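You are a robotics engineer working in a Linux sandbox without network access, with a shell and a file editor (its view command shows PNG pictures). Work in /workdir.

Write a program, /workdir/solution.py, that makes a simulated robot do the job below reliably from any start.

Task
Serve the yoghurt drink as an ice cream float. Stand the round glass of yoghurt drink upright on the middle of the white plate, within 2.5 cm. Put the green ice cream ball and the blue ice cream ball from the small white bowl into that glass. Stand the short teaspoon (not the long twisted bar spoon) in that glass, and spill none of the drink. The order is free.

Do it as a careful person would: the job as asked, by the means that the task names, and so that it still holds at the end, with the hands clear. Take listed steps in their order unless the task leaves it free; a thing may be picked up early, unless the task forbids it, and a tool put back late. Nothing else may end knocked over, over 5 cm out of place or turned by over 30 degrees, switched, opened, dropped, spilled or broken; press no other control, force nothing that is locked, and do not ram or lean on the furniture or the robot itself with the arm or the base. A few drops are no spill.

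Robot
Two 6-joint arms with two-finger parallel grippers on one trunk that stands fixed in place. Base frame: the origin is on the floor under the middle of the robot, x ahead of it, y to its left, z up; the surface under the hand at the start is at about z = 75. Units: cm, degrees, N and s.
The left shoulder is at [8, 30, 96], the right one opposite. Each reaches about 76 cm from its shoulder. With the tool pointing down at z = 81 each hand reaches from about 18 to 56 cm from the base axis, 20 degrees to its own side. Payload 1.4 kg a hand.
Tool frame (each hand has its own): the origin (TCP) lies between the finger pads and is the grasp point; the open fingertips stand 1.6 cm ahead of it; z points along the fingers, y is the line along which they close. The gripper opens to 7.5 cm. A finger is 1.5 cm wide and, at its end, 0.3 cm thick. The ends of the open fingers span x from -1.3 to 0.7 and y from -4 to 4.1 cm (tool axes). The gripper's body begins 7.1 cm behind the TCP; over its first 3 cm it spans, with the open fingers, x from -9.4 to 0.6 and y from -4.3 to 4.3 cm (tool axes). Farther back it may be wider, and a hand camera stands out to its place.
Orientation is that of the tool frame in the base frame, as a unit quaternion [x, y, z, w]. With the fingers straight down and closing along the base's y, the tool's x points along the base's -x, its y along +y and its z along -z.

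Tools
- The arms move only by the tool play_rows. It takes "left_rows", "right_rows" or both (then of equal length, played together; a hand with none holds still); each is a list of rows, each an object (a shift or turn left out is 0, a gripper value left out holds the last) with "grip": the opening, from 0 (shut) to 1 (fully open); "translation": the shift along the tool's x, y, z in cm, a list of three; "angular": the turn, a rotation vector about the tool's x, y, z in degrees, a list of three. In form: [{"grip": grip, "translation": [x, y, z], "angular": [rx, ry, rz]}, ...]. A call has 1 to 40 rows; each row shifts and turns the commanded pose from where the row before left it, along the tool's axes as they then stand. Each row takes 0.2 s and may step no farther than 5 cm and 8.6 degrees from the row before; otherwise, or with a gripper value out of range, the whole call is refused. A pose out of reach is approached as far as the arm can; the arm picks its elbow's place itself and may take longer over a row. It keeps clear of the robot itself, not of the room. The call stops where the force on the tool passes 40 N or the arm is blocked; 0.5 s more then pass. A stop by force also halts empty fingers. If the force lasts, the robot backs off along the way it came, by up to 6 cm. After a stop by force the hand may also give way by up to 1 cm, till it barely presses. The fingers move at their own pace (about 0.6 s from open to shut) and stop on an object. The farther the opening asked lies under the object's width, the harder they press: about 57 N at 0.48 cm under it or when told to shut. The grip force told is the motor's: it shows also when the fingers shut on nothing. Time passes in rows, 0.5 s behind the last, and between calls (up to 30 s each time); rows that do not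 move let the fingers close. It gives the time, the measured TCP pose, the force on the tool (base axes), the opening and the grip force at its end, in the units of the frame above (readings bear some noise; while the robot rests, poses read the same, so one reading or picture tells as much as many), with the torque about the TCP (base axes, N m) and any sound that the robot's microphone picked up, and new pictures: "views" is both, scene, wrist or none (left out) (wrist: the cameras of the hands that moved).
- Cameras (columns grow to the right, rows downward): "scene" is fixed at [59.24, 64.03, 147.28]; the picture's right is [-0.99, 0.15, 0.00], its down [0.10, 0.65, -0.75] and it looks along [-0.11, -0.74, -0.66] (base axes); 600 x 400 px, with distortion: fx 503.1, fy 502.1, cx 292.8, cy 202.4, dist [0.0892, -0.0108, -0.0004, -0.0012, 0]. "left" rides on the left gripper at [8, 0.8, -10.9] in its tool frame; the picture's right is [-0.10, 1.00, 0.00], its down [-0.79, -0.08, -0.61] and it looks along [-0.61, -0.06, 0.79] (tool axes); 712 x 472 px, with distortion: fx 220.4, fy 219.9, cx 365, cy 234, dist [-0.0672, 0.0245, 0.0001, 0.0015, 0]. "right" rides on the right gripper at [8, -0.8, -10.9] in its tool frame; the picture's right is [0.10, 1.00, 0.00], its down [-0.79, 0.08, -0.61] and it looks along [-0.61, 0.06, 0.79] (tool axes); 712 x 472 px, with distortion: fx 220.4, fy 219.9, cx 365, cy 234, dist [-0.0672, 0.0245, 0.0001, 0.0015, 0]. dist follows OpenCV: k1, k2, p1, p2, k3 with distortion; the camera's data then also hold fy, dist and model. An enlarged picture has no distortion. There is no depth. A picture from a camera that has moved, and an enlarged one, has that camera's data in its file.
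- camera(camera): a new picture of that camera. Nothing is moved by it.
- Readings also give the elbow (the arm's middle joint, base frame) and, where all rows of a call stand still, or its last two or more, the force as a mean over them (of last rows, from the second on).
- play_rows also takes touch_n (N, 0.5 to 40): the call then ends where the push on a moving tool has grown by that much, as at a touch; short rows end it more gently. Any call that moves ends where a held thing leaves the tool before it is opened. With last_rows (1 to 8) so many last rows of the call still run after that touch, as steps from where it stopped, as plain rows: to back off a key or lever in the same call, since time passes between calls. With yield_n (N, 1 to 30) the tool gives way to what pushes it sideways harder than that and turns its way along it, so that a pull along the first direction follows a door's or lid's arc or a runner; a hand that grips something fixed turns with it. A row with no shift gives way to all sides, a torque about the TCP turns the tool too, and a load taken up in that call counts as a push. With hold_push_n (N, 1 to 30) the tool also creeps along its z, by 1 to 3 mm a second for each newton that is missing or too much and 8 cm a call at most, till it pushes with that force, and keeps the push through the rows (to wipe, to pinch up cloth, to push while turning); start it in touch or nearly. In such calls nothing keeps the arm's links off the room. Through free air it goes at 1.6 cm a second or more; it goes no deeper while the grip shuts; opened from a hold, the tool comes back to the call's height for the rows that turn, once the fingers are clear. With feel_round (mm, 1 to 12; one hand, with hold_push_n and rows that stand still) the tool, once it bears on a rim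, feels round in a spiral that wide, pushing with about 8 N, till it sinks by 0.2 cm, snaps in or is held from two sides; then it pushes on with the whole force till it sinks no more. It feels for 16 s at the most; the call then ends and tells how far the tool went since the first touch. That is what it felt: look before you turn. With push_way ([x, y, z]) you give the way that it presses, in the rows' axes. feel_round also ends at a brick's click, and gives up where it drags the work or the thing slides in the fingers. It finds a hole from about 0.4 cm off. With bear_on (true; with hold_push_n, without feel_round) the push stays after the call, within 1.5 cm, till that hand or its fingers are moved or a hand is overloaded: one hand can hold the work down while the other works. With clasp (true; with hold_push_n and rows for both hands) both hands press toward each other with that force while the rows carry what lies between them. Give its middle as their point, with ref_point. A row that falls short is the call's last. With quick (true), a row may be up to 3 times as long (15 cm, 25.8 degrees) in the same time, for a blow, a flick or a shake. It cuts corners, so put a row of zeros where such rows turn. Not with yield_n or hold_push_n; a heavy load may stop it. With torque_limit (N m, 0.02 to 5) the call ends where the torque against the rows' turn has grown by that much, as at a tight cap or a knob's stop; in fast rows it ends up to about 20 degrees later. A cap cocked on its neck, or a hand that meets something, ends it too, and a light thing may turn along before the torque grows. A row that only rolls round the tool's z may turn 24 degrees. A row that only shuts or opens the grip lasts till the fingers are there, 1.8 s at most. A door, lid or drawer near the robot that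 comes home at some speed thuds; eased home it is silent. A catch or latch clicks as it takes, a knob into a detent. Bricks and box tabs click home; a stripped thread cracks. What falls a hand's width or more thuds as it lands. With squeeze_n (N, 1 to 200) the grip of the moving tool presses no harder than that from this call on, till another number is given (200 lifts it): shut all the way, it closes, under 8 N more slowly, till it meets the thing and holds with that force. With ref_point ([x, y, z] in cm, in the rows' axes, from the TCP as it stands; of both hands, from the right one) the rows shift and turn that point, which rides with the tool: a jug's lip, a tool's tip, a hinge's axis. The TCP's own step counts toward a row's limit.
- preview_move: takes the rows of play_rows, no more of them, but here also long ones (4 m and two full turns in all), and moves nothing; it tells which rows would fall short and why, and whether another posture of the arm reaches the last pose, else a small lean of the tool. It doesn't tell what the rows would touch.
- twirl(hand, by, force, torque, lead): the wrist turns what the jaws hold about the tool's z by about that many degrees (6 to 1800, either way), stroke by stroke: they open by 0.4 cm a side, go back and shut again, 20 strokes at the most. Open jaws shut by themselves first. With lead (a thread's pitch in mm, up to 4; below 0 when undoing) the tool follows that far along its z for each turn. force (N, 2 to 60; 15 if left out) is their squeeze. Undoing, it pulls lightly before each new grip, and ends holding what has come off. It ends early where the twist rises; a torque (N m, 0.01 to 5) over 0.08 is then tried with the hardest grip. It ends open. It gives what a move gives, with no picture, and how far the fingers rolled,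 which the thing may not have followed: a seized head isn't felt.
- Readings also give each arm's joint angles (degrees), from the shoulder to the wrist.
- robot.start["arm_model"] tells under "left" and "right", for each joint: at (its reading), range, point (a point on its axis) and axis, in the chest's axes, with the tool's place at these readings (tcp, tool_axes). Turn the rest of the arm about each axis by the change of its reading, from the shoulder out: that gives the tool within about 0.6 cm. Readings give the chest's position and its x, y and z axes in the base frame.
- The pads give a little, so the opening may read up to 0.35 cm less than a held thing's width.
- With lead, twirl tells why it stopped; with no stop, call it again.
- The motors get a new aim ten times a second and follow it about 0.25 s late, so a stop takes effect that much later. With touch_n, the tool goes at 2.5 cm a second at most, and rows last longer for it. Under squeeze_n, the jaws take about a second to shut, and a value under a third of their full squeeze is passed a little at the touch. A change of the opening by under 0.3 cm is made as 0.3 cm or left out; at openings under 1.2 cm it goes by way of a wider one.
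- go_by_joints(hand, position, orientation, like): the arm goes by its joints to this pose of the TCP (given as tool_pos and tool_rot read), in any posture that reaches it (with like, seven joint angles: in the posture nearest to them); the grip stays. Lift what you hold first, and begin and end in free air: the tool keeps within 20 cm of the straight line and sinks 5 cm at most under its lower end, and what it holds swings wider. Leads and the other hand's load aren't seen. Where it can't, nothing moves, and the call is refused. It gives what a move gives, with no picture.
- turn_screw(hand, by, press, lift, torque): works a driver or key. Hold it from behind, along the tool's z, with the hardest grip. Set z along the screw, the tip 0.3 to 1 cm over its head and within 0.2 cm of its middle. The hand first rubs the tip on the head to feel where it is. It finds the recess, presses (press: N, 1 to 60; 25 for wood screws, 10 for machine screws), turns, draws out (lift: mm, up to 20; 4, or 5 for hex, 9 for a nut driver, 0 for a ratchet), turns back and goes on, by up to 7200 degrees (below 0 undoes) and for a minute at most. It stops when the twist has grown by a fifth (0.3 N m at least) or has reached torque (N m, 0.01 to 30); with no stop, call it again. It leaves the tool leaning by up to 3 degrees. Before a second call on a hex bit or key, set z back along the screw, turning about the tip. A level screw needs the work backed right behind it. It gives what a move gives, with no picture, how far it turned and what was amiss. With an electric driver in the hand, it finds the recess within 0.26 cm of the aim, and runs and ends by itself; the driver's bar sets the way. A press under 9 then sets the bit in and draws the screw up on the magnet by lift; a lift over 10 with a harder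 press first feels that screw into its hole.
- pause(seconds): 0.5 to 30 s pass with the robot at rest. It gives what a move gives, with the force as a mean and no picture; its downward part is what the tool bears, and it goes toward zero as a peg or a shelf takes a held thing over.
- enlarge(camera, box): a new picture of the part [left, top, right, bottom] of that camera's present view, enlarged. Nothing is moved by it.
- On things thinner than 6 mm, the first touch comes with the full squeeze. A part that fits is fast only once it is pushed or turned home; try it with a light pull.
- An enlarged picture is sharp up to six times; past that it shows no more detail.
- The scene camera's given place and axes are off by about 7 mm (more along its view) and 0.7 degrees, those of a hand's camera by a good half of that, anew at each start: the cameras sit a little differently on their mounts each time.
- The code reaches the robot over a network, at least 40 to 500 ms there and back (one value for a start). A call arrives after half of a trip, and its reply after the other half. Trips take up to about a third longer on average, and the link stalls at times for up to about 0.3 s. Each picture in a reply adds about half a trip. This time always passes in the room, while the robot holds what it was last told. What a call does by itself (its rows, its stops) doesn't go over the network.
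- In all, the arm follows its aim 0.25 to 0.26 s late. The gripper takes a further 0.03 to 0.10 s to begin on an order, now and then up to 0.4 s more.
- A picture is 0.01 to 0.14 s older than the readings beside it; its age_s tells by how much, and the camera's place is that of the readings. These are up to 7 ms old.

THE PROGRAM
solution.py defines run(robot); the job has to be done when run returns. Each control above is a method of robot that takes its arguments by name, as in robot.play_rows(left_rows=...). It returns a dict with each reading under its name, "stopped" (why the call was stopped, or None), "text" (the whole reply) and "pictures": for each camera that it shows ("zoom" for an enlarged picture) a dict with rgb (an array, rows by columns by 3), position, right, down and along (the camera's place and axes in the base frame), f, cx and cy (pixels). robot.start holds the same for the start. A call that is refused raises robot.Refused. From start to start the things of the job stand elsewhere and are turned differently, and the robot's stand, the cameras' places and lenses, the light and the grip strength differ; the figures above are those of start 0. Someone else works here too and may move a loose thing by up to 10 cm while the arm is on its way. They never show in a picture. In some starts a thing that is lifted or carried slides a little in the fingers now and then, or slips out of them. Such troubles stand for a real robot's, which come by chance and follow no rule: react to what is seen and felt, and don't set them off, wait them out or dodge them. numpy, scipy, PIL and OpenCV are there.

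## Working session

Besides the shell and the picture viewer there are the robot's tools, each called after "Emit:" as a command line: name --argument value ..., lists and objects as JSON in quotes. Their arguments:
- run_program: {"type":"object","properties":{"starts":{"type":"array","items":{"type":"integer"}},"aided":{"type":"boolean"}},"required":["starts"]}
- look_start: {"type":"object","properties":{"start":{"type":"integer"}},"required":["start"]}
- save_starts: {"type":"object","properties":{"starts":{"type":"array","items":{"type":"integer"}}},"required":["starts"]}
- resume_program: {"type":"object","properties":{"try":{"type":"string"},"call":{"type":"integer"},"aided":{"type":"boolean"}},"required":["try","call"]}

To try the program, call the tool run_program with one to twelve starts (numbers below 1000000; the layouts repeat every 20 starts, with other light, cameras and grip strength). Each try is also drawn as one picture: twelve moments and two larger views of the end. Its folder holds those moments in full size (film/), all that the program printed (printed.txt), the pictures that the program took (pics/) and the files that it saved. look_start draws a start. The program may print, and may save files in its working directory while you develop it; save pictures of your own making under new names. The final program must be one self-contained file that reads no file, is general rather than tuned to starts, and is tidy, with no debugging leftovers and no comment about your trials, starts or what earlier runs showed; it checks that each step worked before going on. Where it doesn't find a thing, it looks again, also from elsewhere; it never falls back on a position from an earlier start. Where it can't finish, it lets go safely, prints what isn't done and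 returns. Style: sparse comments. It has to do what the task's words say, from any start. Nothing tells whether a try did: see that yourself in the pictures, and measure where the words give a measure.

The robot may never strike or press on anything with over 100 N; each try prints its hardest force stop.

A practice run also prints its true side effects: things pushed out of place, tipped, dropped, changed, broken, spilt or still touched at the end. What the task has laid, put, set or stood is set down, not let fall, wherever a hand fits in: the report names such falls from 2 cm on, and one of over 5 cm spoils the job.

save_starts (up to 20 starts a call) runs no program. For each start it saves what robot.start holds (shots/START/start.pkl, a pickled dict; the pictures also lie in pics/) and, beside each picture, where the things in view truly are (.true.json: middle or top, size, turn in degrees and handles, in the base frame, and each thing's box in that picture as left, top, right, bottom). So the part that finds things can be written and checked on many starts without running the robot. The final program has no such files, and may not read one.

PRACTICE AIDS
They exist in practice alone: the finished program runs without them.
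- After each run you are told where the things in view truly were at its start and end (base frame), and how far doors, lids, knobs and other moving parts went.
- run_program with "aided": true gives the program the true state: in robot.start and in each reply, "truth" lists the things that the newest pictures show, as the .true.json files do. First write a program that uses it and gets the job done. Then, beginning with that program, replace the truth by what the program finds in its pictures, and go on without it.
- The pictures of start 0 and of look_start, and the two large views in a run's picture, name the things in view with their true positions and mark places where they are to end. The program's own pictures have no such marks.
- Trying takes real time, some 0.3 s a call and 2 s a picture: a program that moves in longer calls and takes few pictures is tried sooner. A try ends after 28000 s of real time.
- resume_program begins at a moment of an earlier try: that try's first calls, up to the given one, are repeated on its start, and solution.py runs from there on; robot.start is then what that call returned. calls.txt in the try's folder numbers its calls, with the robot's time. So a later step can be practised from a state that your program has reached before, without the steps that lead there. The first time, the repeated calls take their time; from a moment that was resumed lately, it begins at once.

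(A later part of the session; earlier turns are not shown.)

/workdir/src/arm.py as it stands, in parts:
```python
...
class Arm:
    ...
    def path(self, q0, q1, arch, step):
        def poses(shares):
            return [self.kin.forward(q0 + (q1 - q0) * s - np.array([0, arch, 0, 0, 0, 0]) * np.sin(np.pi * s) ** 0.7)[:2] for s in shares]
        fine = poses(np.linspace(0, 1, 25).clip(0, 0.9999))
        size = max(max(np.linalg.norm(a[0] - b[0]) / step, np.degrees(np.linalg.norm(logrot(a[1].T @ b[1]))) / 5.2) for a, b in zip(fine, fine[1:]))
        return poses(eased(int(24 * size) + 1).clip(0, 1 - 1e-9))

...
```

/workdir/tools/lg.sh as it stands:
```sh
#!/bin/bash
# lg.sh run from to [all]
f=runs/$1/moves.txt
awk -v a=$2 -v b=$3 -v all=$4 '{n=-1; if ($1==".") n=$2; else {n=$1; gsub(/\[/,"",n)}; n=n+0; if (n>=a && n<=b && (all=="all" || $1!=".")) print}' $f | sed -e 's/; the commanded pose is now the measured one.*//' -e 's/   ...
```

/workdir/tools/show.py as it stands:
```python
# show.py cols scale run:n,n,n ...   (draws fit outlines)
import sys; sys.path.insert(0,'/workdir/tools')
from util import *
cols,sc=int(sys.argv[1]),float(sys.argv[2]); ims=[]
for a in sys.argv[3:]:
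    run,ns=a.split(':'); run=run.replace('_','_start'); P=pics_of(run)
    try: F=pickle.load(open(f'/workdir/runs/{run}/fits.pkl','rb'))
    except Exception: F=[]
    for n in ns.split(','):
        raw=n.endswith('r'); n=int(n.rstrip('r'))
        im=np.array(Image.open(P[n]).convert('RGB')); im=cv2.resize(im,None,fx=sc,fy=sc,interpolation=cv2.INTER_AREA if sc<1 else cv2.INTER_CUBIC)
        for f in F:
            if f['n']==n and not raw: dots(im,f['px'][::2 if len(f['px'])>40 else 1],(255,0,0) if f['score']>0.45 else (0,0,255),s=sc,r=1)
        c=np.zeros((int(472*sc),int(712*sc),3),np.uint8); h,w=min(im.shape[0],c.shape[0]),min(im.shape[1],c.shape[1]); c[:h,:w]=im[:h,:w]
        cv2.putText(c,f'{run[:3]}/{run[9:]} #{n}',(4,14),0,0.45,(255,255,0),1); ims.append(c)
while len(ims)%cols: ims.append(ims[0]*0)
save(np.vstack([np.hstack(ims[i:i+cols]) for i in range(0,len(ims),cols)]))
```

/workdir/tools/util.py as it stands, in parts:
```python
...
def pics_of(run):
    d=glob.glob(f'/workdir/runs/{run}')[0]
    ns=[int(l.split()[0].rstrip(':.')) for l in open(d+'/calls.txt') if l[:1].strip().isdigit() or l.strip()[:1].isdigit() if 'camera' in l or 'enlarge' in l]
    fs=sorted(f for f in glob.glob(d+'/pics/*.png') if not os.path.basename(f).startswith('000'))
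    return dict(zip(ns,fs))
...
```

```bash
cd /workdir; W=170 tools/lg.sh 043_start121 160 232 | grep -v "score 0\.[012]" 
```

```text
[160 305s] fit spoon [40.69 10.76 75. ] -75 score 0.64 d=[-0.21 1.06 0. ] 0 tcp [40.5 12.81 86.89]
[160 305s] spoon plan left (-1, 0, -1, 0) True (array([36.69, 10.76, 75. ]), array([ 0.97, -0.25, 0. ]))
[162 310s] trouble the teaspoon is not where it was
[165 316s] fit spoon [47.19 12.76 75. ] -72 score 0.75 d=[-0.41 1.46 0.3 ] 6 tcp [37.54 12.5 91.19]
[172 349s] trouble the teaspoon is not where it was
[178 368s] fit spoon [47.19 12.64 75. ] -72 score 0.74 d=[-0.41 1.34 0.3 ] 6 tcp [43.64 14.41 91.9 ]
[185 400s] trouble the teaspoon is not where it was
[191 419s] fit spoon [47.19 12.64 75. ] -72 score 0.76 d=[-0.41 1.34 0.3 ] 6 tcp [43.45 14.13 91.44]
[198 452s] trouble the teaspoon is not where it was
[204 470s] fit spoon [47.19 12.76 75. ] -72 score 0.73 d=[-0.41 1.46 0.3 ] 6 tcp [43.57 14.25 91.51]
[211 502s] trouble the teaspoon is not where it was
[216 519s] fit spoon [47.19 12.39 75. ] -72 score 0.72 d=[-0.41 1.09 0.3 ] 6 tcp [43.5 14.22 91.68]
[218 525s] trouble the teaspoon is out of reach
[220 540s] fit spoon [47.19 12.51 75. ] -72 score 0.74 d=[-0.41 1.21 0.3 ] 6 tcp [43.95 13.85 91.05]
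[227 572s] trouble the teaspoon is not where it was
[230 585s] spent {'play_rows': (166, 2165), 'camera': (63, 214), 'pause': (1, 8)} 2532
```

```bash
cd /workdir && W=170 tools/lg.sh 043_start120 135 200 | grep -v "score 0\.[01]"; W=200 tools/lg.sh 043_start120 160 172 all | grep '^ \.'
```

```text
[138 219s] fit spoon [29.71 26.43 75. ] 27 score 0.82 d=[-0.39 0.43 0.3 ] 2 tcp [28.83 25.74 86.8 ]
[138 219s] spoon plan left (-1, 0, -1, 0) True (array([29.71, 26.43, 75. ]), array([0.06, 1. , 0. ]))
[140 222s] fit spoon [29.79 26.13 75. ] 25 score 0.64 d=[-0.31 0.13 0.3 ] 0 tcp [28.2 25.83 80.19]
[147 230s] spoon touch [-0.02 -0.02 -0.07]
[168 263s] fit spoon [29.84 27.31 75. ] 84 score 0.89 d=[-0.06 0.71 0.3 ] -1 tcp [26.39 26.88 91.56]
[172 273s] fit spoon [30.09 27.43 75. ] 84 score 0.91 d=[0.19 0.83 0.3 ] -1 tcp [29.59 23.09 86.86]
[172 273s] spoon plan left (-3.9, 25, 1, 0) False True
[174 276s] fit spoon [30.54 27.88 75. ] 85 score 0.68 d=[0.64 1.28 0.3 ] 0 tcp [29.42 23.34 80.25]
[180 283s] spoon touch [ 0.09 -0.02 0.26]
[185 298s] trouble the left arm halted: stopped in row 20 (left hand): the held thing left the tool
[187 300s] fit glass [34.07 3.24 76.04] tilt [0.2 0.9] score 0.67 d=[-0.13 0.24 0.44] tcp [30.42 5.36 93.5 ]
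[187 300s] afloat [0.94, 0.69] ['blue', 'glass', 'green', 'spoon']
[188 300s] handle 0.03
[188 300s] fit plate [34.83 2.96 75.24] tilt [ 0.1 -0.8] score 0.69 d=[0.23 0.16 0.24] tcp [30.42 5.36 93.5 ]
[188 300s] off the middle [-0.77 0.28 0.8 ]
[190 305s] fit glass [34.18 3.09 75.66] tilt [-1.3 2.5] score 0.62 d=[-0.02 0.09 0.06] tcp [31.71 2.89 93.66]
[190 305s] afloat [0.96, 0.78] ['blue', 'glass', 'green', 'spoon']
[191 305s] handle 0.06
[191 305s] fit plate [34.56 2.79 74.7 ] tilt [-0.3 -0.5] score 0.78 d=[-0.04 -0.01 -0.3 ] tcp [31.71 2.89 93.66]
[191 305s] off the middle [-0.38 0.31 0.96]
[193 311s] fit glass [34.39 3.37 75.28] tilt [1.4 1. ] score 0.71 d=[ 0.19 0.37 -0.32] tcp [27.01 12.68 93.54]
[193 311s] afloat [0.78, 0.49] ['blue', 'glass', 'green', 'spoon']
[194 311s] handle 0.0
[194 311s] fit plate [35.11 2.84 74.64] tilt [-1.1 -0.8] score 0.72 d=[ 0.51 0.04 -0.36] tcp [27.01 12.68 93.54]
[194 311s] off the middle [-0.72 0.54 0.64]
[196 315s] fit spoon [40.3 6.39 75. ] 144 score 0.25 d=[ 1.7 -0.71 -0.7 ] -1 tcp [27.72 13.45 93.45]
[196 315s] fit spoon [31.93 9.64 75. ] 36 score 0.21 d=[-6.67 2.54 -0.7 ] -109 tcp [27.72 13.45 93.45]
[199 324s] guess spoon False 0.41 [ 15.4 -45.8] d=[-23.2 -52.9]
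 . 160 l n=2 p=[29.68 24.89 76.64] lag=[ 0.22 -0.01 0.25] [ 0.2 -0.3 0. ] F=[0.1, 0.0, 1.0] w=0.64 8.5 
 . 161 l n=2 p=[29.69 24.83 76.45] lag=[ 0.27 -0.04 0.46] [ 0.2 -0.4 -0.1] F=[-0.4, 0.7, 4.1] w=0.66 8.4 
 . 162 l n=2 p=[29.7 24.87 76.42] lag=[ 0.33 -0. 0.83] [ 0.2 -0.4 0. ] F=[-1.6, 0.2, 11.2] w=0.66 9.0 
 . 163 l n=2 p=[29.68 24.78 76.4 ] lag=[ 0.31 -0.09 1.21] [ 0.1 -0.4 -0.1] F=[-2.3, 1.1, 17.7] w=0.66 8.5 
 . 164 l n=2 p=[29.66 24.76 76.48] lag=[-0.02 -0.02 0.08] [-0.1 0.1 -0. ] F=[1.1, 2.1, 0.1] w=0.64 8.0 
 . 165 l n=4 p=[30.12 24.75 76.54] lag=[ 0.44 -0.03 0.14] [-0.1 -0.9 0.1] F=[2.7, -0.4, -0.4] w=3.85 0.0 
 . 166 l n=12 p=[29.28 24.79 87.53] lag=[-0.4 0.01 -0.33] [ 0. 0.8 -0.1] F=[0.0, 1.0, -3.9] w=3.85 0.0 
 . 167 l n=19 p=[26.38 26.87 91.57] lag=[ 0.16 -0.09 -0.06] [0. 0. 0.6] F=[1.0, 0.8, 0.3] w=7.45 0.2 
 . 169 l n=4 p=[35.83 26.34 93.51] lag=[-0.47 -0.24 -0.03] [ 0.2 0.7 -0.2] F=[-4.0, -0.3, -1.4] w=7.45 0.2 
 . 171 l n=20 p=[29.62 23.08 86.86] lag=[ 0.2 -0.22 0.16] [-1.1 -1. 0.5] F=[0.5, 1.3, 1.3] w=3.21 0.0 
```

```bash
cd /workdir && W=200 tools/lg.sh 043_start120 180 186 all; W=170 tools/lg.sh 043_start121 163 178 all; python3 tools/show.py 3 0.8 043_120:187,190,196 043_121:165,167,171 043_128:$(python3 - <<'E'
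import sys; sys.path.insert(0,'/workdir/tools')
from util import *
P=sorted(pics_of('043_start128')); print(','.join(map(str,[n for n in P if n>112][2:5])))
E
)
```

```text
 . 180 l n=2 p=[30.28 23.85 76.96] lag=[-0.16 -0.08 0.99] [ 0.4 0.2 -0.1] F=[-2.2, -0.6, 7.2] w=3.19 0.0 
[180 283s] spoon touch [ 0.09 -0.02 0.26]
 . 181 l n=6 p=[30.33 23.87 76.96] lag=[-0.11 -0.06 0.99] [ 0.5 0.2 -0.3] F=[-2.1, -1.1, 7.4] w=0.71 7.3 
 . 182 l n=6 p=[30.33 23.87 76.96] lag=[-0.11 -0.06 0.99] [ 0.5 0.2 -0.3] F=[-2.7, -2.0, 6.7] w=0.71 7.9 
 . 183 l n=13 p=[30.22 24. 87.68] lag=[-0.22 0.07 -0.33] [ 0.4 0.4 -0. ] F=[-1.1, 0.0, -2.9] w=0.73 7.6 
 . 184 l n=29 p=[30.68 11.27 97.57] lag=[ 1.37 4.94 -0.69] [17.9 -3.6 -4.6] F=[-0.5, 0.4, 0.4] w=0.0 12.0 stopped in row 20 (left hand): the held thing left the tool
[185 298s] trouble the left arm halted: stopped in row 20 (left hand): the held thing left the tool
 . 186 l n=6 p=[30.43 5.41 93.5 ] lag=[-0.07 0.29 -0. ] [ 0. -0.6 -0.1] F=[-2.6, 4.5, -1.7] w=7.46 0.0 
 . 163 l n=8 p=[39.81 12.69 86.74] lag=[-0.11 0.52 -0.95] [0.8 1. 0.6] F=[-1.2, 0.7, -1.9] w=3.15 0.0 
 . 164 l n=10 p=[37.54 12.45 91.2 ] lag=[-0.06 -0.03 -0.43] [ 0.5 0.5 -0.4] F=[6.9, -3.9, 0.2] w=7.49 0.0 
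[165 316s] fit spoon [47.19 12.76 75. ] -72 score 0.75 d=[-0.41 1.46 0.3 ] 6 tcp [37.54 12.5 91.19]
 . 166 l n=7 p=[53.03 10.07 93.61] lag=[-0.16 -0.18 0.07] [ 0.2 -0. -0.1] F=[-5.7, 1.6, -0.5] w=7.49 0.2 
 . 168 l n=9 p=[ 31.72 19.21 102.57] lag=[ 0.22 -0.13 -0.06] [0.2 0.1 0.1] F=[-1.8, 1.8, -1.9] w=7.49 0.1 
 . 169 l n=14 p=[ 23.69 51.26 102.58] lag=[-0.08 0.07 -0.05] [0.4 0.2 0.2] F=[1.8, 0.6, 2.3] w=7.49 0.0 
 . 170 r n=18 p=[ 26.35 -11.46 102.63] lag=[-0.04 -0.13 -0. ] [0.1 0.2 0.3] F=[-0.1, -0.6, -0.4] w=7.49 0.0 
 . 171 r n=22 p=[46.07 13.78 86.66] lag=[-0.23 -0.01 0.05] [-0.6 -0.2 0.2] F=[-8.4, -8.0, -1.3] w=3.19 0.0 
[172 349s] fit spoon [47.94 12.89 75. ] -55 score 0.05 d=[0.34 1.59 0.3 ] 24 tcp [45.89 13.74 86.67]
[172 349s] fit spoon [30.69 -3.74 75. ] -92 score 0.0 d=[-16.91 -15.04 0.3 ] -14 tcp [45.89 13.74 86.67]
[172 349s] fit spoon [30.69 2.26 75. ] -92 score 0.0 d=[-16.91 -9.04 0.3 ] -14 tcp [45.89 13.74 86.67]
[172 349s] trouble the teaspoon is not where it was
 . 173 r n=2 p=[46.06 13.72 87.21] lag=[-0.24 -0.07 -0.74] [-0.7 -0.1 0.3] F=[-1.6, -0.6, -1.4] w=3.19 0.0 
 . 174 r n=22 p=[ 26.73 -11.1 102.39] lag=[ 0.34 0.23 -0.24] [ 0.2 0.2 -0.5] F=[3.5, 2.7, 1.8] w=3.19 0.1 
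 . 175 r n=18 p=[ 23.74 -51.3 102.69] lag=[-0. -0.14 0.06] [-0.3 -0.1 -0.1] F=[1.1, 0.3, -0.2] w=3.19 0.1 
 . 176 l n=14 p=[ 31.79 19.46 102.42] lag=[ 0.29 0.12 -0.21] [0.1 0.2 0.2] F=[5.6, -3.4, 3.6] w=7.49 0.1 
 . 177 l n=6 p=[43.68 14.42 91.91] lag=[-0.25 0.29 0.28] [0.4 0.5 0.4] F=[-8.5, 4.1, -0.7] w=7.49 0.0 
[178 368s] fit spoon [47.19 12.64 75. ] -72 score 0.74 d=[-0.41 1.34 0.3 ] 6 tcp [43.64 14.41 91.9 ]Traceback (most recent call last):
  File "/workdir/tools/show.py", line 11, in <module>
    im=np.array(Image.open(P[n]).convert('RGB')); im=cv2.resize(im,None,fx=sc,fy=sc,interpolation=cv2.INTER_AREA if sc<1 else cv2.INTER_CUBIC)
                           ~^^^
KeyError: 171
```

View /tmp/a.png

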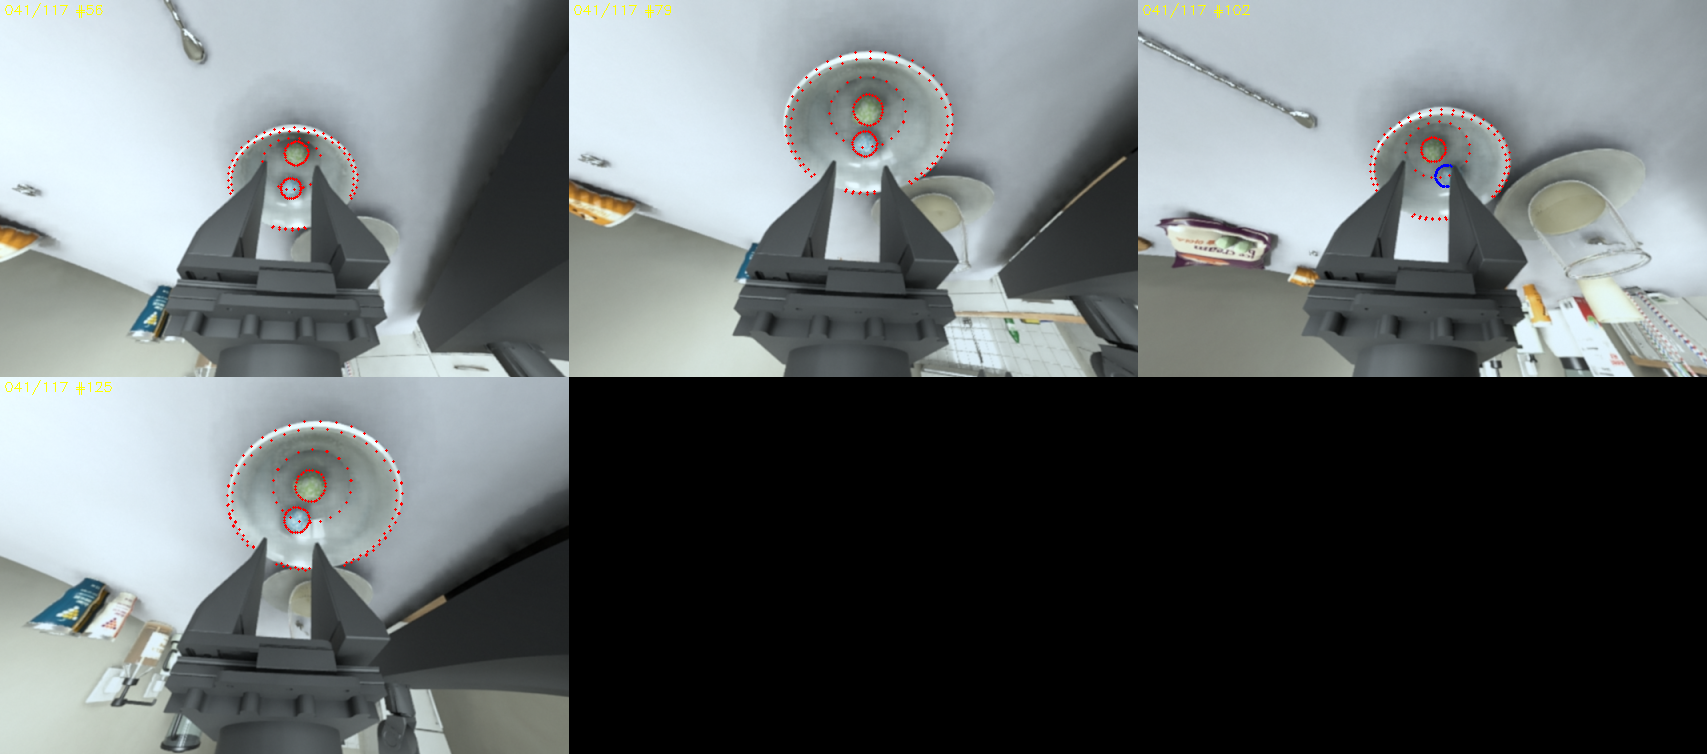

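```bash
cd /workdir && python3 tools/show.py 3 0.8 043_120:187,190,196 043_121:165,167,172 043_128:$(python3 - <<'E'
import sys; sys.path.insert(0,'/workdir/tools')
from util import *
P=sorted(pics_of('043_start128')); print(','.join(map(str,P[-3:])))
E
) && W=170 tools/lg.sh 043_start128 108 135 | grep -v "score 0\.[01]"
```

```text
[110 196s] guess spoon False 0.81 [30.6 13.4] d=[ 1.2 -2.2]
[113 208s] fit spoon [29.19 16.01 75. ] -84 score 0.79 d=[-0.21 0.41 0. ] 1 tcp [27.15 16.25 91.68]
[117 221s] fit spoon [29.57 15.76 75. ] -84 score 0.82 d=[0.17 0.16 0. ] 1 tcp [28.78 20. 86.66]
[117 221s] spoon plan left (-3.9, 25, 1, 0) False True
[119 224s] trouble the teaspoon is not where it was
[122 234s] fit spoon [36.69 21.51 75. ] -78 score 0.76 d=[-0.51 0.31 0.4 ] 4 tcp [26.17 17.65 91.31]
[124 240s] trouble the teaspoon is out of reach
[126 242s] fit spoon [37.07 21.39 75. ] -78 score 0.77 d=[-0.13 0.19 0.4 ] 4 tcp [33.59 22.42 91.49]
[128 248s] trouble the teaspoon is out of reach
[130 251s] fit spoon [36.94 21.51 75. ] -78 score 0.75 d=[-0.26 0.31 0.4 ] 4 tcp [33.77 22.29 91.53]
[132 257s] trouble the teaspoon is out of reach
[134 259s] fit spoon [37.07 21.26 75. ] -78 score 0.75 d=[-0.13 0.06 0.4 ] 4 tcp [33.81 22.25 91.68]
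```

View /tmp/a.png

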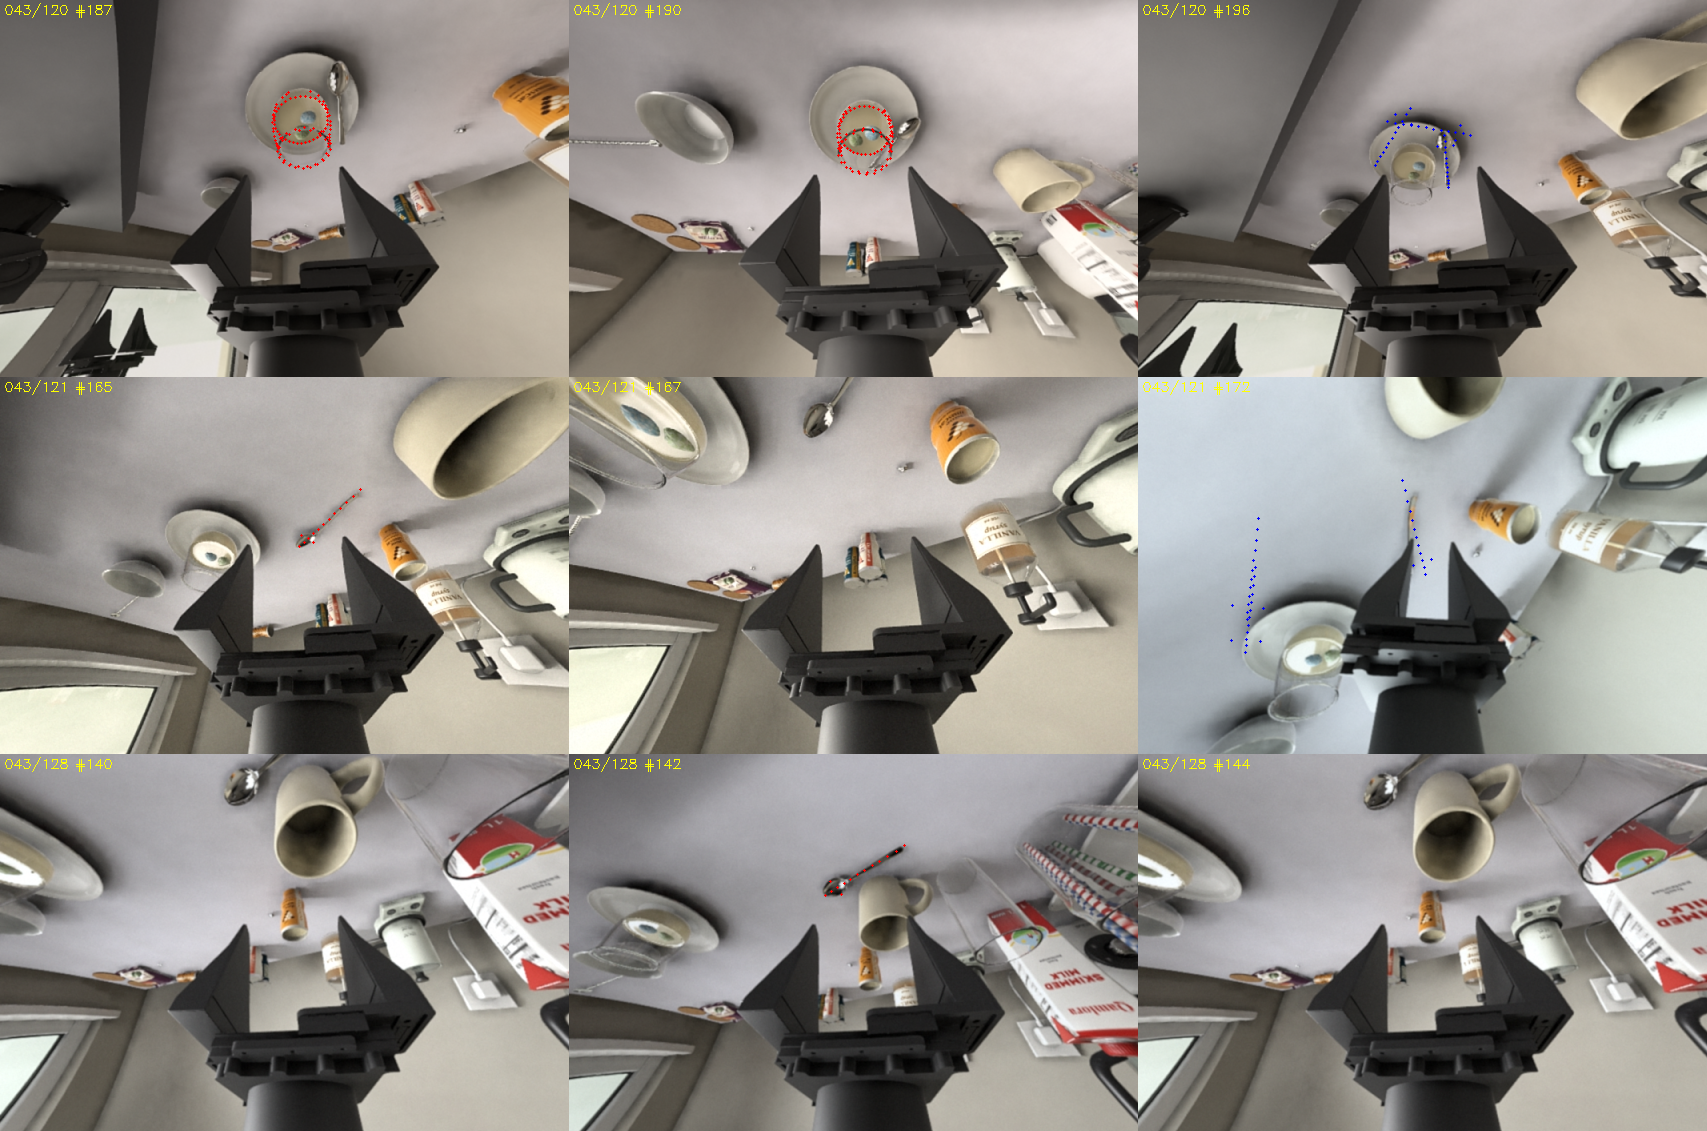

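```bash
cd /workdir && cat src/e10.py src/e11.py; ls /tmp/*.py | tr '\n' ' '; grep -l "left the tool" runs/*/printed.txt runs/*/moves.txt | wc -l; grep -h "left the tool" runs/*/moves.txt | grep '^ *\.' | sed -e 's/lag=.*w=/w=/' | cut -c1-110
```

```text
def run(robot):
    robot = Spy(robot)
    job = Job(robot)
    job.survey()
    job.room.at['glass'] = job.room.at['plate'] + PLATE_FLOOR * UP
    grasp, spoon, place = job.hover_over_spoon(job.find_spoon())
    held = job.pick_spoon(grasp, spoon)
    arm = held.arm

    def soft(*a, **k):
        with contextlib.suppress(Trouble):
            arm.grip(*a, **k)
        return f'{arm.width}/{arm.force}'
    arm.held = None
    w0 = arm.width + arm.force / 330
    print('w0', w0, arm.force)
    for squeeze in (4, 6, 8, 10, 13, 16):
        for k in range(2):
            out = [soft(w0 + 0.45, wait=1, squeeze_n=200), soft(w0 - 0.17, wait=3, squeeze_n=200)]
            out += ['>>', soft(0, wait=2, squeeze_n=squeeze), soft(0, wait=6)]
            print(squeeze, *out)
    for under in (0.1, 0.14, 0.18, 0.22, 0.26):
        out = []
        for k in range(4):
            soft(w0 + 0.45, wait=1, squeeze_n=200)
            out.append(soft(w0 - under, wait=3, squeeze_n=200))
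        print(under, *out)


def run(robot):
    robot = Spy(robot)
    r = robot.pause(seconds=0.5)
    R = Rot.from_quat(r['left_tool_rot']).as_matrix()
    for k in range(9):
        r = robot.play_rows(left_rows=[{'translation': (R.T @ (0.8 * UP)).tolist()}] * 2)
        robot.camera(camera='left')
        t = TRUTH.get('teaspoon')
        print(r['left_tool_pos'], r['left_gripper_width'], r['left_finger_force'], r['stopped'], t and (t['centre'], t['tilt'], t['foot_top_z']))
        if r['stopped']:
            break
/tmp/bz.py /tmp/c112.py /tmp/c2.py /tmp/c3.py /tmp/cams.py /tmp/f.py /tmp/g.py /tmp/g2.py /tmp/g3.py /tmp/g4.py /tmp/h1.py /tmp/h2.py /tmp/h3.py /tmp/inhand.py /tmp/k.py /tmp/m117.py /tmp/m2.py /tmp/m3.py /tmp/map.py /tmp/mv.py /tmp/p.py /tmp/pin.py /tmp/r.py /tmp/rod.py /tmp/rod2.py /tmp/rod3.py /tmp/rod_data.py /tmp/s114.py /tmp/solution_v3.py /tmp/sp.py /tmp/sp_data.py /tmp/sp_det.py /tmp/sp_det2.py /tmp/sp_fit.py /tmp/sp_view.py /tmp/t1.py /tmp/t10.py /tmp/t11.py /tmp/t12.py /tmp/t13.py /tmp/t14.py /tmp/t15.py /tmp/t16.py /tmp/t17.py /tmp/t2.py /tmp/t20.py /tmp/t21.py /tmp/t22.py /tmp/t23.py /tmp/t24.py /tmp/t3.py /tmp/t4.py /tmp/t5.py /tmp/t6.py /tmp/t7.py /tmp/t8.py /tmp/t9.py /tmp/unused.py 85
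    . 147 l n=13 p=[26.68  7.54 85.84] w=0.0 41.8 stopped in row 11 (left hand): the held thing left the tool;
    . 198 r n=13 p=[45.29  8.16 84.63] w=0.0 46.0 stopped in row 11 (right hand): the held thing left the tool
    . 65 r n=6 p=[ 33.12 -16.33  77.32] w=1.78 6.0 stopped in row 3 (right hand): the held thing left the tool
    . 79 r n=6 p=[ 34.58 -12.3   77.15] w=1.81 5.6 stopped in row 5 (right hand): the held thing left the tool
    . 62 r n=6 p=[ 33.26 -30.56  77.52] w=1.98 3.4 stopped in row 3 (right hand): the held thing left the tool
    . 75 r n=6 p=[ 34.98 -26.61  77.81] w=1.81 6.4 stopped in row 4 (right hand): the held thing left the tool
    . 89 r n=6 p=[ 31.94 -26.54  77.92] w=1.81 5.9 stopped in row 4 (right hand): the held thing left the tool
    . 103 r n=6 p=[ 35.14 -26.46  77.43] w=1.98 0.0 stopped in row 4 (right hand): the held thing left the too
    . 117 r n=6 p=[ 31.39 -29.17  77.71] w=1.81 6.0 stopped in row 5 (right hand): the held thing left the too
    . 157 r n=6 p=[ 33.62 -27.4   77.53] w=1.58 5.3 stopped in row 3 (right hand): the held thing left the too
    . 172 r n=6 p=[ 33.62 -27.45  77.65] w=1.67 2.2 stopped in row 5 (right hand): the held thing left the too
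    . 187 r n=6 p=[ 33.53 -27.27  77.61] w=1.65 2.6 stopped in row 4 (right hand): the held thing left the too
    . 202 r n=6 p=[ 33.38 -27.56  77.64] w=1.81 0.0 stopped in row 4 (right hand): the held thing left the too
    . 64 r n=6 p=[ 33.16 -17.05  77.4 ] w=1.77 6.4 stopped in row 5 (right hand): the held thing left the tool
    . 77 r n=6 p=[ 34.77 -13.08  77.1 ] w=1.77 5.7 stopped in row 4 (right hand): the held thing left the tool
    . 110 r n=6 p=[ 33.72 -12.56  77.18] w=1.58 5.5 stopped in row 4 (right hand): the held thing left the too
    . 157 r n=6 p=[ 32.98 -11.4   77.14] w=1.8 0.0 stopped in row 4 (right hand): the held thing left the tool
    . 237 l n=2 p=[34.27  7.69 85.55] w=0.0 45.7 stopped in row 2 (left hand): the held thing left the tool; t
    . 62 r n=6 p=[ 33.02 -31.03  77.1 ] w=1.87 6.1 stopped in row 5 (right hand): the held thing left the tool
    . 75 r n=6 p=[ 30.87 -28.89  77.49] w=1.82 6.8 stopped in row 5 (right hand): the held thing left the tool
    . 89 r n=6 p=[ 32.54 -31.88  77.39] w=1.98 2.7 stopped in row 5 (right hand): the held thing left the tool
    . 67 r n=6 p=[ 32.55 -26.07  77.39] w=1.8 8.4 stopped in row 5 (right hand): the held thing left the tool;
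    . 106 r n=6 p=[ 31.82 -25.9   77.4 ] w=1.67 2.7 stopped in row 4 (right hand): the held thing left the too
    . 121 r n=6 p=[ 31.63 -25.53  77.29] w=1.63 0.0 stopped in row 5 (right hand): the held thing left the too
    . 62 r n=6 p=[ 32.88 -26.23  77.69] w=1.99 3.4 stopped in row 3 (right hand): the held thing left the tool
    . 76 r n=6 p=[ 34.96 -22.3   77.34] w=1.99 3.5 stopped in row 4 (right hand): the held thing left the tool
    . 90 r n=6 p=[ 32.53 -26.04  77.94] w=1.96 2.9 stopped in row 4 (right hand): the held thing left the tool
    . 104 r n=6 p=[ 34.74 -21.85  77.2 ] w=1.78 8.2 stopped in row 3 (right hand): the held thing left the too
    . 119 r n=6 p=[ 35.31 -25.99  77.19] w=1.88 5.5 stopped in row 4 (right hand): the held thing left the too
    . 162 r n=6 p=[ 35.73 -25.37  77.33] w=1.99 0.1 stopped in row 4 (right hand): the held thing left the too
    . 176 r n=6 p=[ 36.47 -27.05  78.18] w=1.63 5.9 stopped in row 4 (right hand): the held thing left the too
    . 226 l n=22 p=[43.17 14.3  81.31] w=0.0 45.8 stopped in row 17 (left hand): the held thing left the tool;
    . 259 l n=3 p=[27.48 -9.75 95.37] w=0.04 0.1 stopped in row 3 (left hand): the held thing left the tool; t
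    . 62 r n=6 p=[ 37.43 -26.38  77.79] w=1.66 5.9 stopped in row 4 (right hand): the held thing left the tool
    . 77 r n=6 p=[ 39.48 -22.27  77.58] w=2.0 3.1 stopped in row 3 (right hand): the held thing left the tool;
    . 94 r n=6 p=[ 36.42 -25.75  77.3 ] w=1.7 0.0 stopped in row 4 (right hand): the held thing left the tool;
    . 133 r n=6 p=[ 37.49 -26.48  77.32] w=2.0 0.0 stopped in row 4 (right hand): the held thing left the tool
    . 170 r n=6 p=[ 37.94 -26.83  77.29] w=1.59 2.5 stopped in row 2 (right hand): the held thing left the too
    . 246 r n=6 p=[ 37.01 -26.99  77.35] w=1.66 2.1 stopped in row 5 (right hand): the held thing left the too
    . 59 r n=6 p=[ 33.29 -25.47  77.58] w=1.77 5.4 stopped in row 4 (right hand): the held thing left the tool
    . 72 r n=6 p=[ 35.12 -21.25  77.7 ] w=1.8 5.5 stopped in row 3 (right hand): the held thing left the tool;
    . 87 r n=6 p=[ 31.1  -22.09  77.8 ] w=1.98 2.8 stopped in row 3 (right hand): the held thing left the tool
    . 126 r n=6 p=[ 35.97 -21.68  77.74] w=1.65 3.6 stopped in row 4 (right hand): the held thing left the too
    . 141 r n=6 p=[ 35.65 -22.27  78.46] w=1.68 1.7 stopped in row 4 (right hand): the held thing left the too
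    . 157 r n=6 p=[ 35.55 -21.57  77.56] w=1.71 0.2 stopped in row 2 (right hand): the held thing left the too
    . 89 r n=6 p=[ 34.45 -12.13  77.67] w=1.79 6.0 stopped in row 3 (right hand): the held thing left the tool
    . 104 r n=6 p=[ 33.86 -11.94  77.63] w=1.98 1.9 stopped in row 3 (right hand): the held thing left the too
    . 119 r n=6 p=[ 34.07 -12.06  77.6 ] w=1.98 2.5 stopped in row 2 (right hand): the held thing left the too
    . 147 r n=6 p=[ 31.55 -15.54  77.53] w=2.02 0.0 stopped in row 4 (right hand): the held thing left the too
    . 163 r n=6 p=[ 31.45 -15.08  77.42] w=1.7 1.4 stopped in row 5 (right hand): the held thing left the tool
    . 178 r n=6 p=[ 34.94 -12.96  77.58] w=1.63 3.7 stopped in row 4 (right hand): the held thing left the too
    . 88 r n=6 p=[ 39.94 -21.89  77.58] w=1.84 5.0 stopped in row 4 (right hand): the held thing left the tool
    . 103 r n=6 p=[ 39.8  -21.61  77.42] w=2.01 0.8 stopped in row 4 (right hand): the held thing left the too
    . 119 r n=6 p=[ 38.69 -20.68  77.49] w=1.67 5.6 stopped in row 4 (right hand): the held thing left the too
    . 63 r n=6 p=[ 32.81 -36.38  77.44] w=1.98 2.6 stopped in row 3 (right hand): the held thing left the tool
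    . 77 r n=6 p=[ 34.58 -32.13  77.34] w=2.01 2.0 stopped in row 5 (right hand): the held thing left the tool
    . 91 r n=6 p=[ 33.12 -36.16  77.14] w=1.77 5.8 stopped in row 3 (right hand): the held thing left the tool
    . 106 r n=6 p=[ 33.68 -31.88  77.01] w=1.98 0.2 stopped in row 3 (right hand): the held thing left the too
    . 121 r n=6 p=[ 36.13 -33.23  77.3 ] w=2.01 1.5 stopped in row 5 (right hand): the held thing left the too
    . 137 r n=6 p=[ 33.94 -31.57  77.34] w=1.71 3.9 stopped in row 4 (right hand): the held thing left the too
    . 150 r n=6 p=[ 32.59 -36.58  77.21] w=2.01 0.3 stopped in row 5 (right hand): the held thing left the too
    . 166 r n=6 p=[ 34.17 -31.67  77.07] w=1.71 3.4 stopped in row 4 (right hand): the held thing left the too
    . 181 r n=6 p=[ 32.05 -36.26  77.37] w=1.62 3.0 stopped in row 3 (right hand): the held thing left the too
    . 197 r n=6 p=[ 33.6  -31.65  76.98] w=1.68 4.7 stopped in row 5 (right hand): the held thing left the too
    . 213 r n=6 p=[ 32.07 -35.78  77.43] w=1.77 0.4 stopped in row 4 (right hand): the held thing left the too
    . 246 r n=6 p=[ 32.24 -35.7   77.28] w=1.56 4.3 stopped in row 4 (right hand): the held thing left the too
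    . 109 r n=6 p=[57.46 -6.01 77.6 ] w=1.82 5.3 stopped in row 4 (right hand): the held thing left the tool; 
    . 122 r n=6 p=[57.94 -5.93 77.19] w=1.91 3.3 stopped in row 4 (right hand): the held thing left the tool; 
    . 135 r n=6 p=[57.07 -6.41 77.37] w=2.05 0.0 stopped in row 3 (right hand): the held thing left the tool; 
    . 57 r n=6 p=[ 33.18 -30.84  77.6 ] w=1.86 5.6 stopped in row 2 (right hand): the held thing left the tool
    . 85 r n=6 p=[ 35.06 -26.79  77.85] w=1.84 5.0 stopped in row 3 (right hand): the held thing left the tool
    . 68 r n=6 p=[ 32.7  -16.25  77.58] w=1.86 4.1 stopped in row 2 (right hand): the held thing left the tool
    . 97 r n=6 p=[ 34.4  -12.41  77.07] w=1.75 5.5 stopped in row 2 (right hand): the held thing left the tool
    . 65 r n=6 p=[ 33.29 -16.86  77.6 ] w=1.92 3.6 stopped in row 2 (right hand): the held thing left the tool
    . 94 r n=6 p=[ 34.95 -13.08  77.07] w=1.92 3.7 stopped in row 2 (right hand): the held thing left the tool
    . 60 r n=6 p=[ 32.81 -31.25  77.41] w=1.96 3.8 stopped in row 3 (right hand): the held thing left the tool
    . 124 l n=12 p=[28.42 17.84 87.07] w=0.09 0.2 stopped in row 10 (left hand): the held thing left the tool;
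    . 63 r n=6 p=[ 33.   -26.1   77.24] w=1.89 4.8 stopped in row 4 (right hand): the held thing left the tool
    . 89 r n=6 p=[ 34.7  -22.37  77.53] w=1.84 6.0 stopped in row 4 (right hand): the held thing left the tool
    . 155 l n=13 p=[40.67  9.61 86.38] w=0.0 35.0 stopped in row 12 (left hand): the held thing left the tool;
    . 64 l n=6 p=[59.73 -5.4  77.41] w=1.85 5.1 stopped in row 2 (left hand): the held thing left the tool; th
    . 93 r n=6 p=[58.17 -2.5  77.44] w=1.91 4.6 stopped in row 2 (right hand): the held thing left the tool; t
    . 140 l n=12 p=[25.88 10.37 83.96] w=0.0 43.8 stopped in row 7 (left hand): the held thing left the tool; 
    . 140 l n=5 p=[28.69 18.84 93.06] w=0.0 40.1 stopped in row 5 (left hand): the held thing left the tool; t
    . 107 r n=13 p=[41.1   3.42 83.63] w=0.0 43.9 stopped in row 10 (right hand): the held thing left the tool
    . 194 l n=2 p=[35.48 27.54 76.53] w=0.8 8.1 stopped in row 2 (left hand): the held thing left the tool; th
    . 120 l n=11 p=[40.84 13.9  84.48] w=0.68 0.0 stopped in row 10 (left hand): the held thing left the tool;
    . 56 r n=6 p=[ 33.1  -31.11  77.01] w=2.12 2.2 stopped in row 4 (right hand): the held thing left the tool
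    . 164 l n=13 p=[36.47  8.93 82.53] w=0.56 0.1 stopped in row 8 (left hand): the held thing left the tool; 
    . 197 l n=13 p=[35.43 10.07 82.43] w=0.06 0.1 stopped in row 8 (left hand): the held thing left the tool; 
    . 62 r n=6 p=[ 32.91 -25.99  77.55] w=2.18 1.0 stopped in row 5 (right hand): the held thing left the tool
    . 86 r n=6 p=[ 34.65 -22.39  77.35] w=2.11 1.7 stopped in row 4 (right hand): the held thing left the tool
    . 121 l n=21 p=[43.33 16.92 80.57] w=0.0 34.2 stopped in row 15 (left hand): the held thing left the tool;
    . 66 l n=6 p=[58.93 -4.6  77.33] w=2.08 0.0 stopped in row 4 (left hand): the held thing left the tool; th
    . 133 r n=6 p=[56.28 -4.61 77.51] w=2.13 0.9 stopped in row 5 (right hand): the held thing left the tool; 
    . 69 r n=6 p=[ 32.72 -16.27  77.24] w=2.15 1.6 stopped in row 4 (right hand): the held thing left the tool
    . 107 r n=6 p=[ 34.44 -12.54  77.28] w=2.11 1.9 stopped in row 4 (right hand): the held thing left the too
    . 59 r n=6 p=[ 32.63 -31.03  77.44] w=2.0 3.1 stopped in row 3 (right hand): the held thing left the tool;
    . 165 r n=2 p=[ 35.47 -22.27  77.82] w=2.18 1.5 stopped in row 2 (right hand): the held thing left the too
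    . 189 l n=3 p=[29.05 15.13 76.93] w=0.64 0.0 stopped in row 3 (left hand): the held thing left the tool; t
    . 240 l n=8 p=[44.8  -8.06 92.71] w=0.64 0.0 stopped in row 6 (left hand): the held thing left the tool; t
    . 84 l n=4 p=[37.36 21.4  76.55] w=1.1 0.1 stopped in row 2 (left hand): the held thing left the tool; the
    . 87 l n=4 p=[37.36 21.4  76.56] w=1.1 0.0 stopped in row 4 (left hand): the held thing left the tool; the
    . 90 l n=4 p=[37.37 21.41 76.56] w=1.1 0.1 stopped in row 2 (left hand): the held thing left the tool; the
    . 27 r n=8 p=[53.48 -9.54 90.45] w=1.25 0.1 stopped in row 7 (right hand): the held thing left the tool; t
    . 214 l n=13 p=[26.61 10.57 87.  ] w=0.0 4.8 stopped in row 13 (left hand): the held thing left the tool; 
    . 171 l n=13 p=[39.58 30.21 86.23] w=0.0 14.4 stopped in row 12 (left hand): the held thing left the tool;
    . 168 l n=13 p=[31.79 21.73 80.1 ] w=0.0 19.6 stopped in row 6 (left hand): the held thing left the tool; 
    . 199 r n=6 p=[33.36 11.19 77.28] w=1.09 0.0 stopped in row 2 (right hand): the held thing left the tool; 
    . 212 l n=6 p=[40.6  13.98 76.89] w=1.27 4.0 stopped in row 6 (left hand): the held thing left the tool; t
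    . 31 l n=8 p=[54.87  4.49 91.65] w=4.22 0.0 stopped in row 7 (left hand): the held thing left the tool; th
    . 30 r n=8 p=[61.58 -4.91 89.89] w=4.66 0.0 stopped in row 8 (right hand): the held thing left the tool; t
    . 225 l n=13 p=[46.72 11.72 86.03] w=0.0 43.6 stopped in row 11 (left hand): the held thing left the tool;
    . 225 l n=12 p=[30.35 28.31 82.79] w=0.1 0.0 stopped in row 7 (left hand): the held thing left the tool; t
    . 184 l n=29 p=[30.68 11.27 97.57] w=0.0 12.0 stopped in row 20 (left hand): the held thing left the tool;
    . 23 r n=6 p=[ 70.23 -11.12  86.42] w=4.45 0.2 stopped in row 6 (right hand): the held thing left the tool
    . 25 r n=9 p=[56.44 -4.35 90.5 ] w=1.57 0.0 stopped in row 9 (right hand): the held thing left the tool; t
    . 22 r n=2 p=[75.44 -5.81 91.43] w=1.63 0.0 stopped in row 2 (right hand): the held thing left the tool; t
    . 216 l n=13 p=[35.08 22.65 83.65] w=0.03 0.1 stopped in row 9 (left hand): the held thing left the tool; 
```

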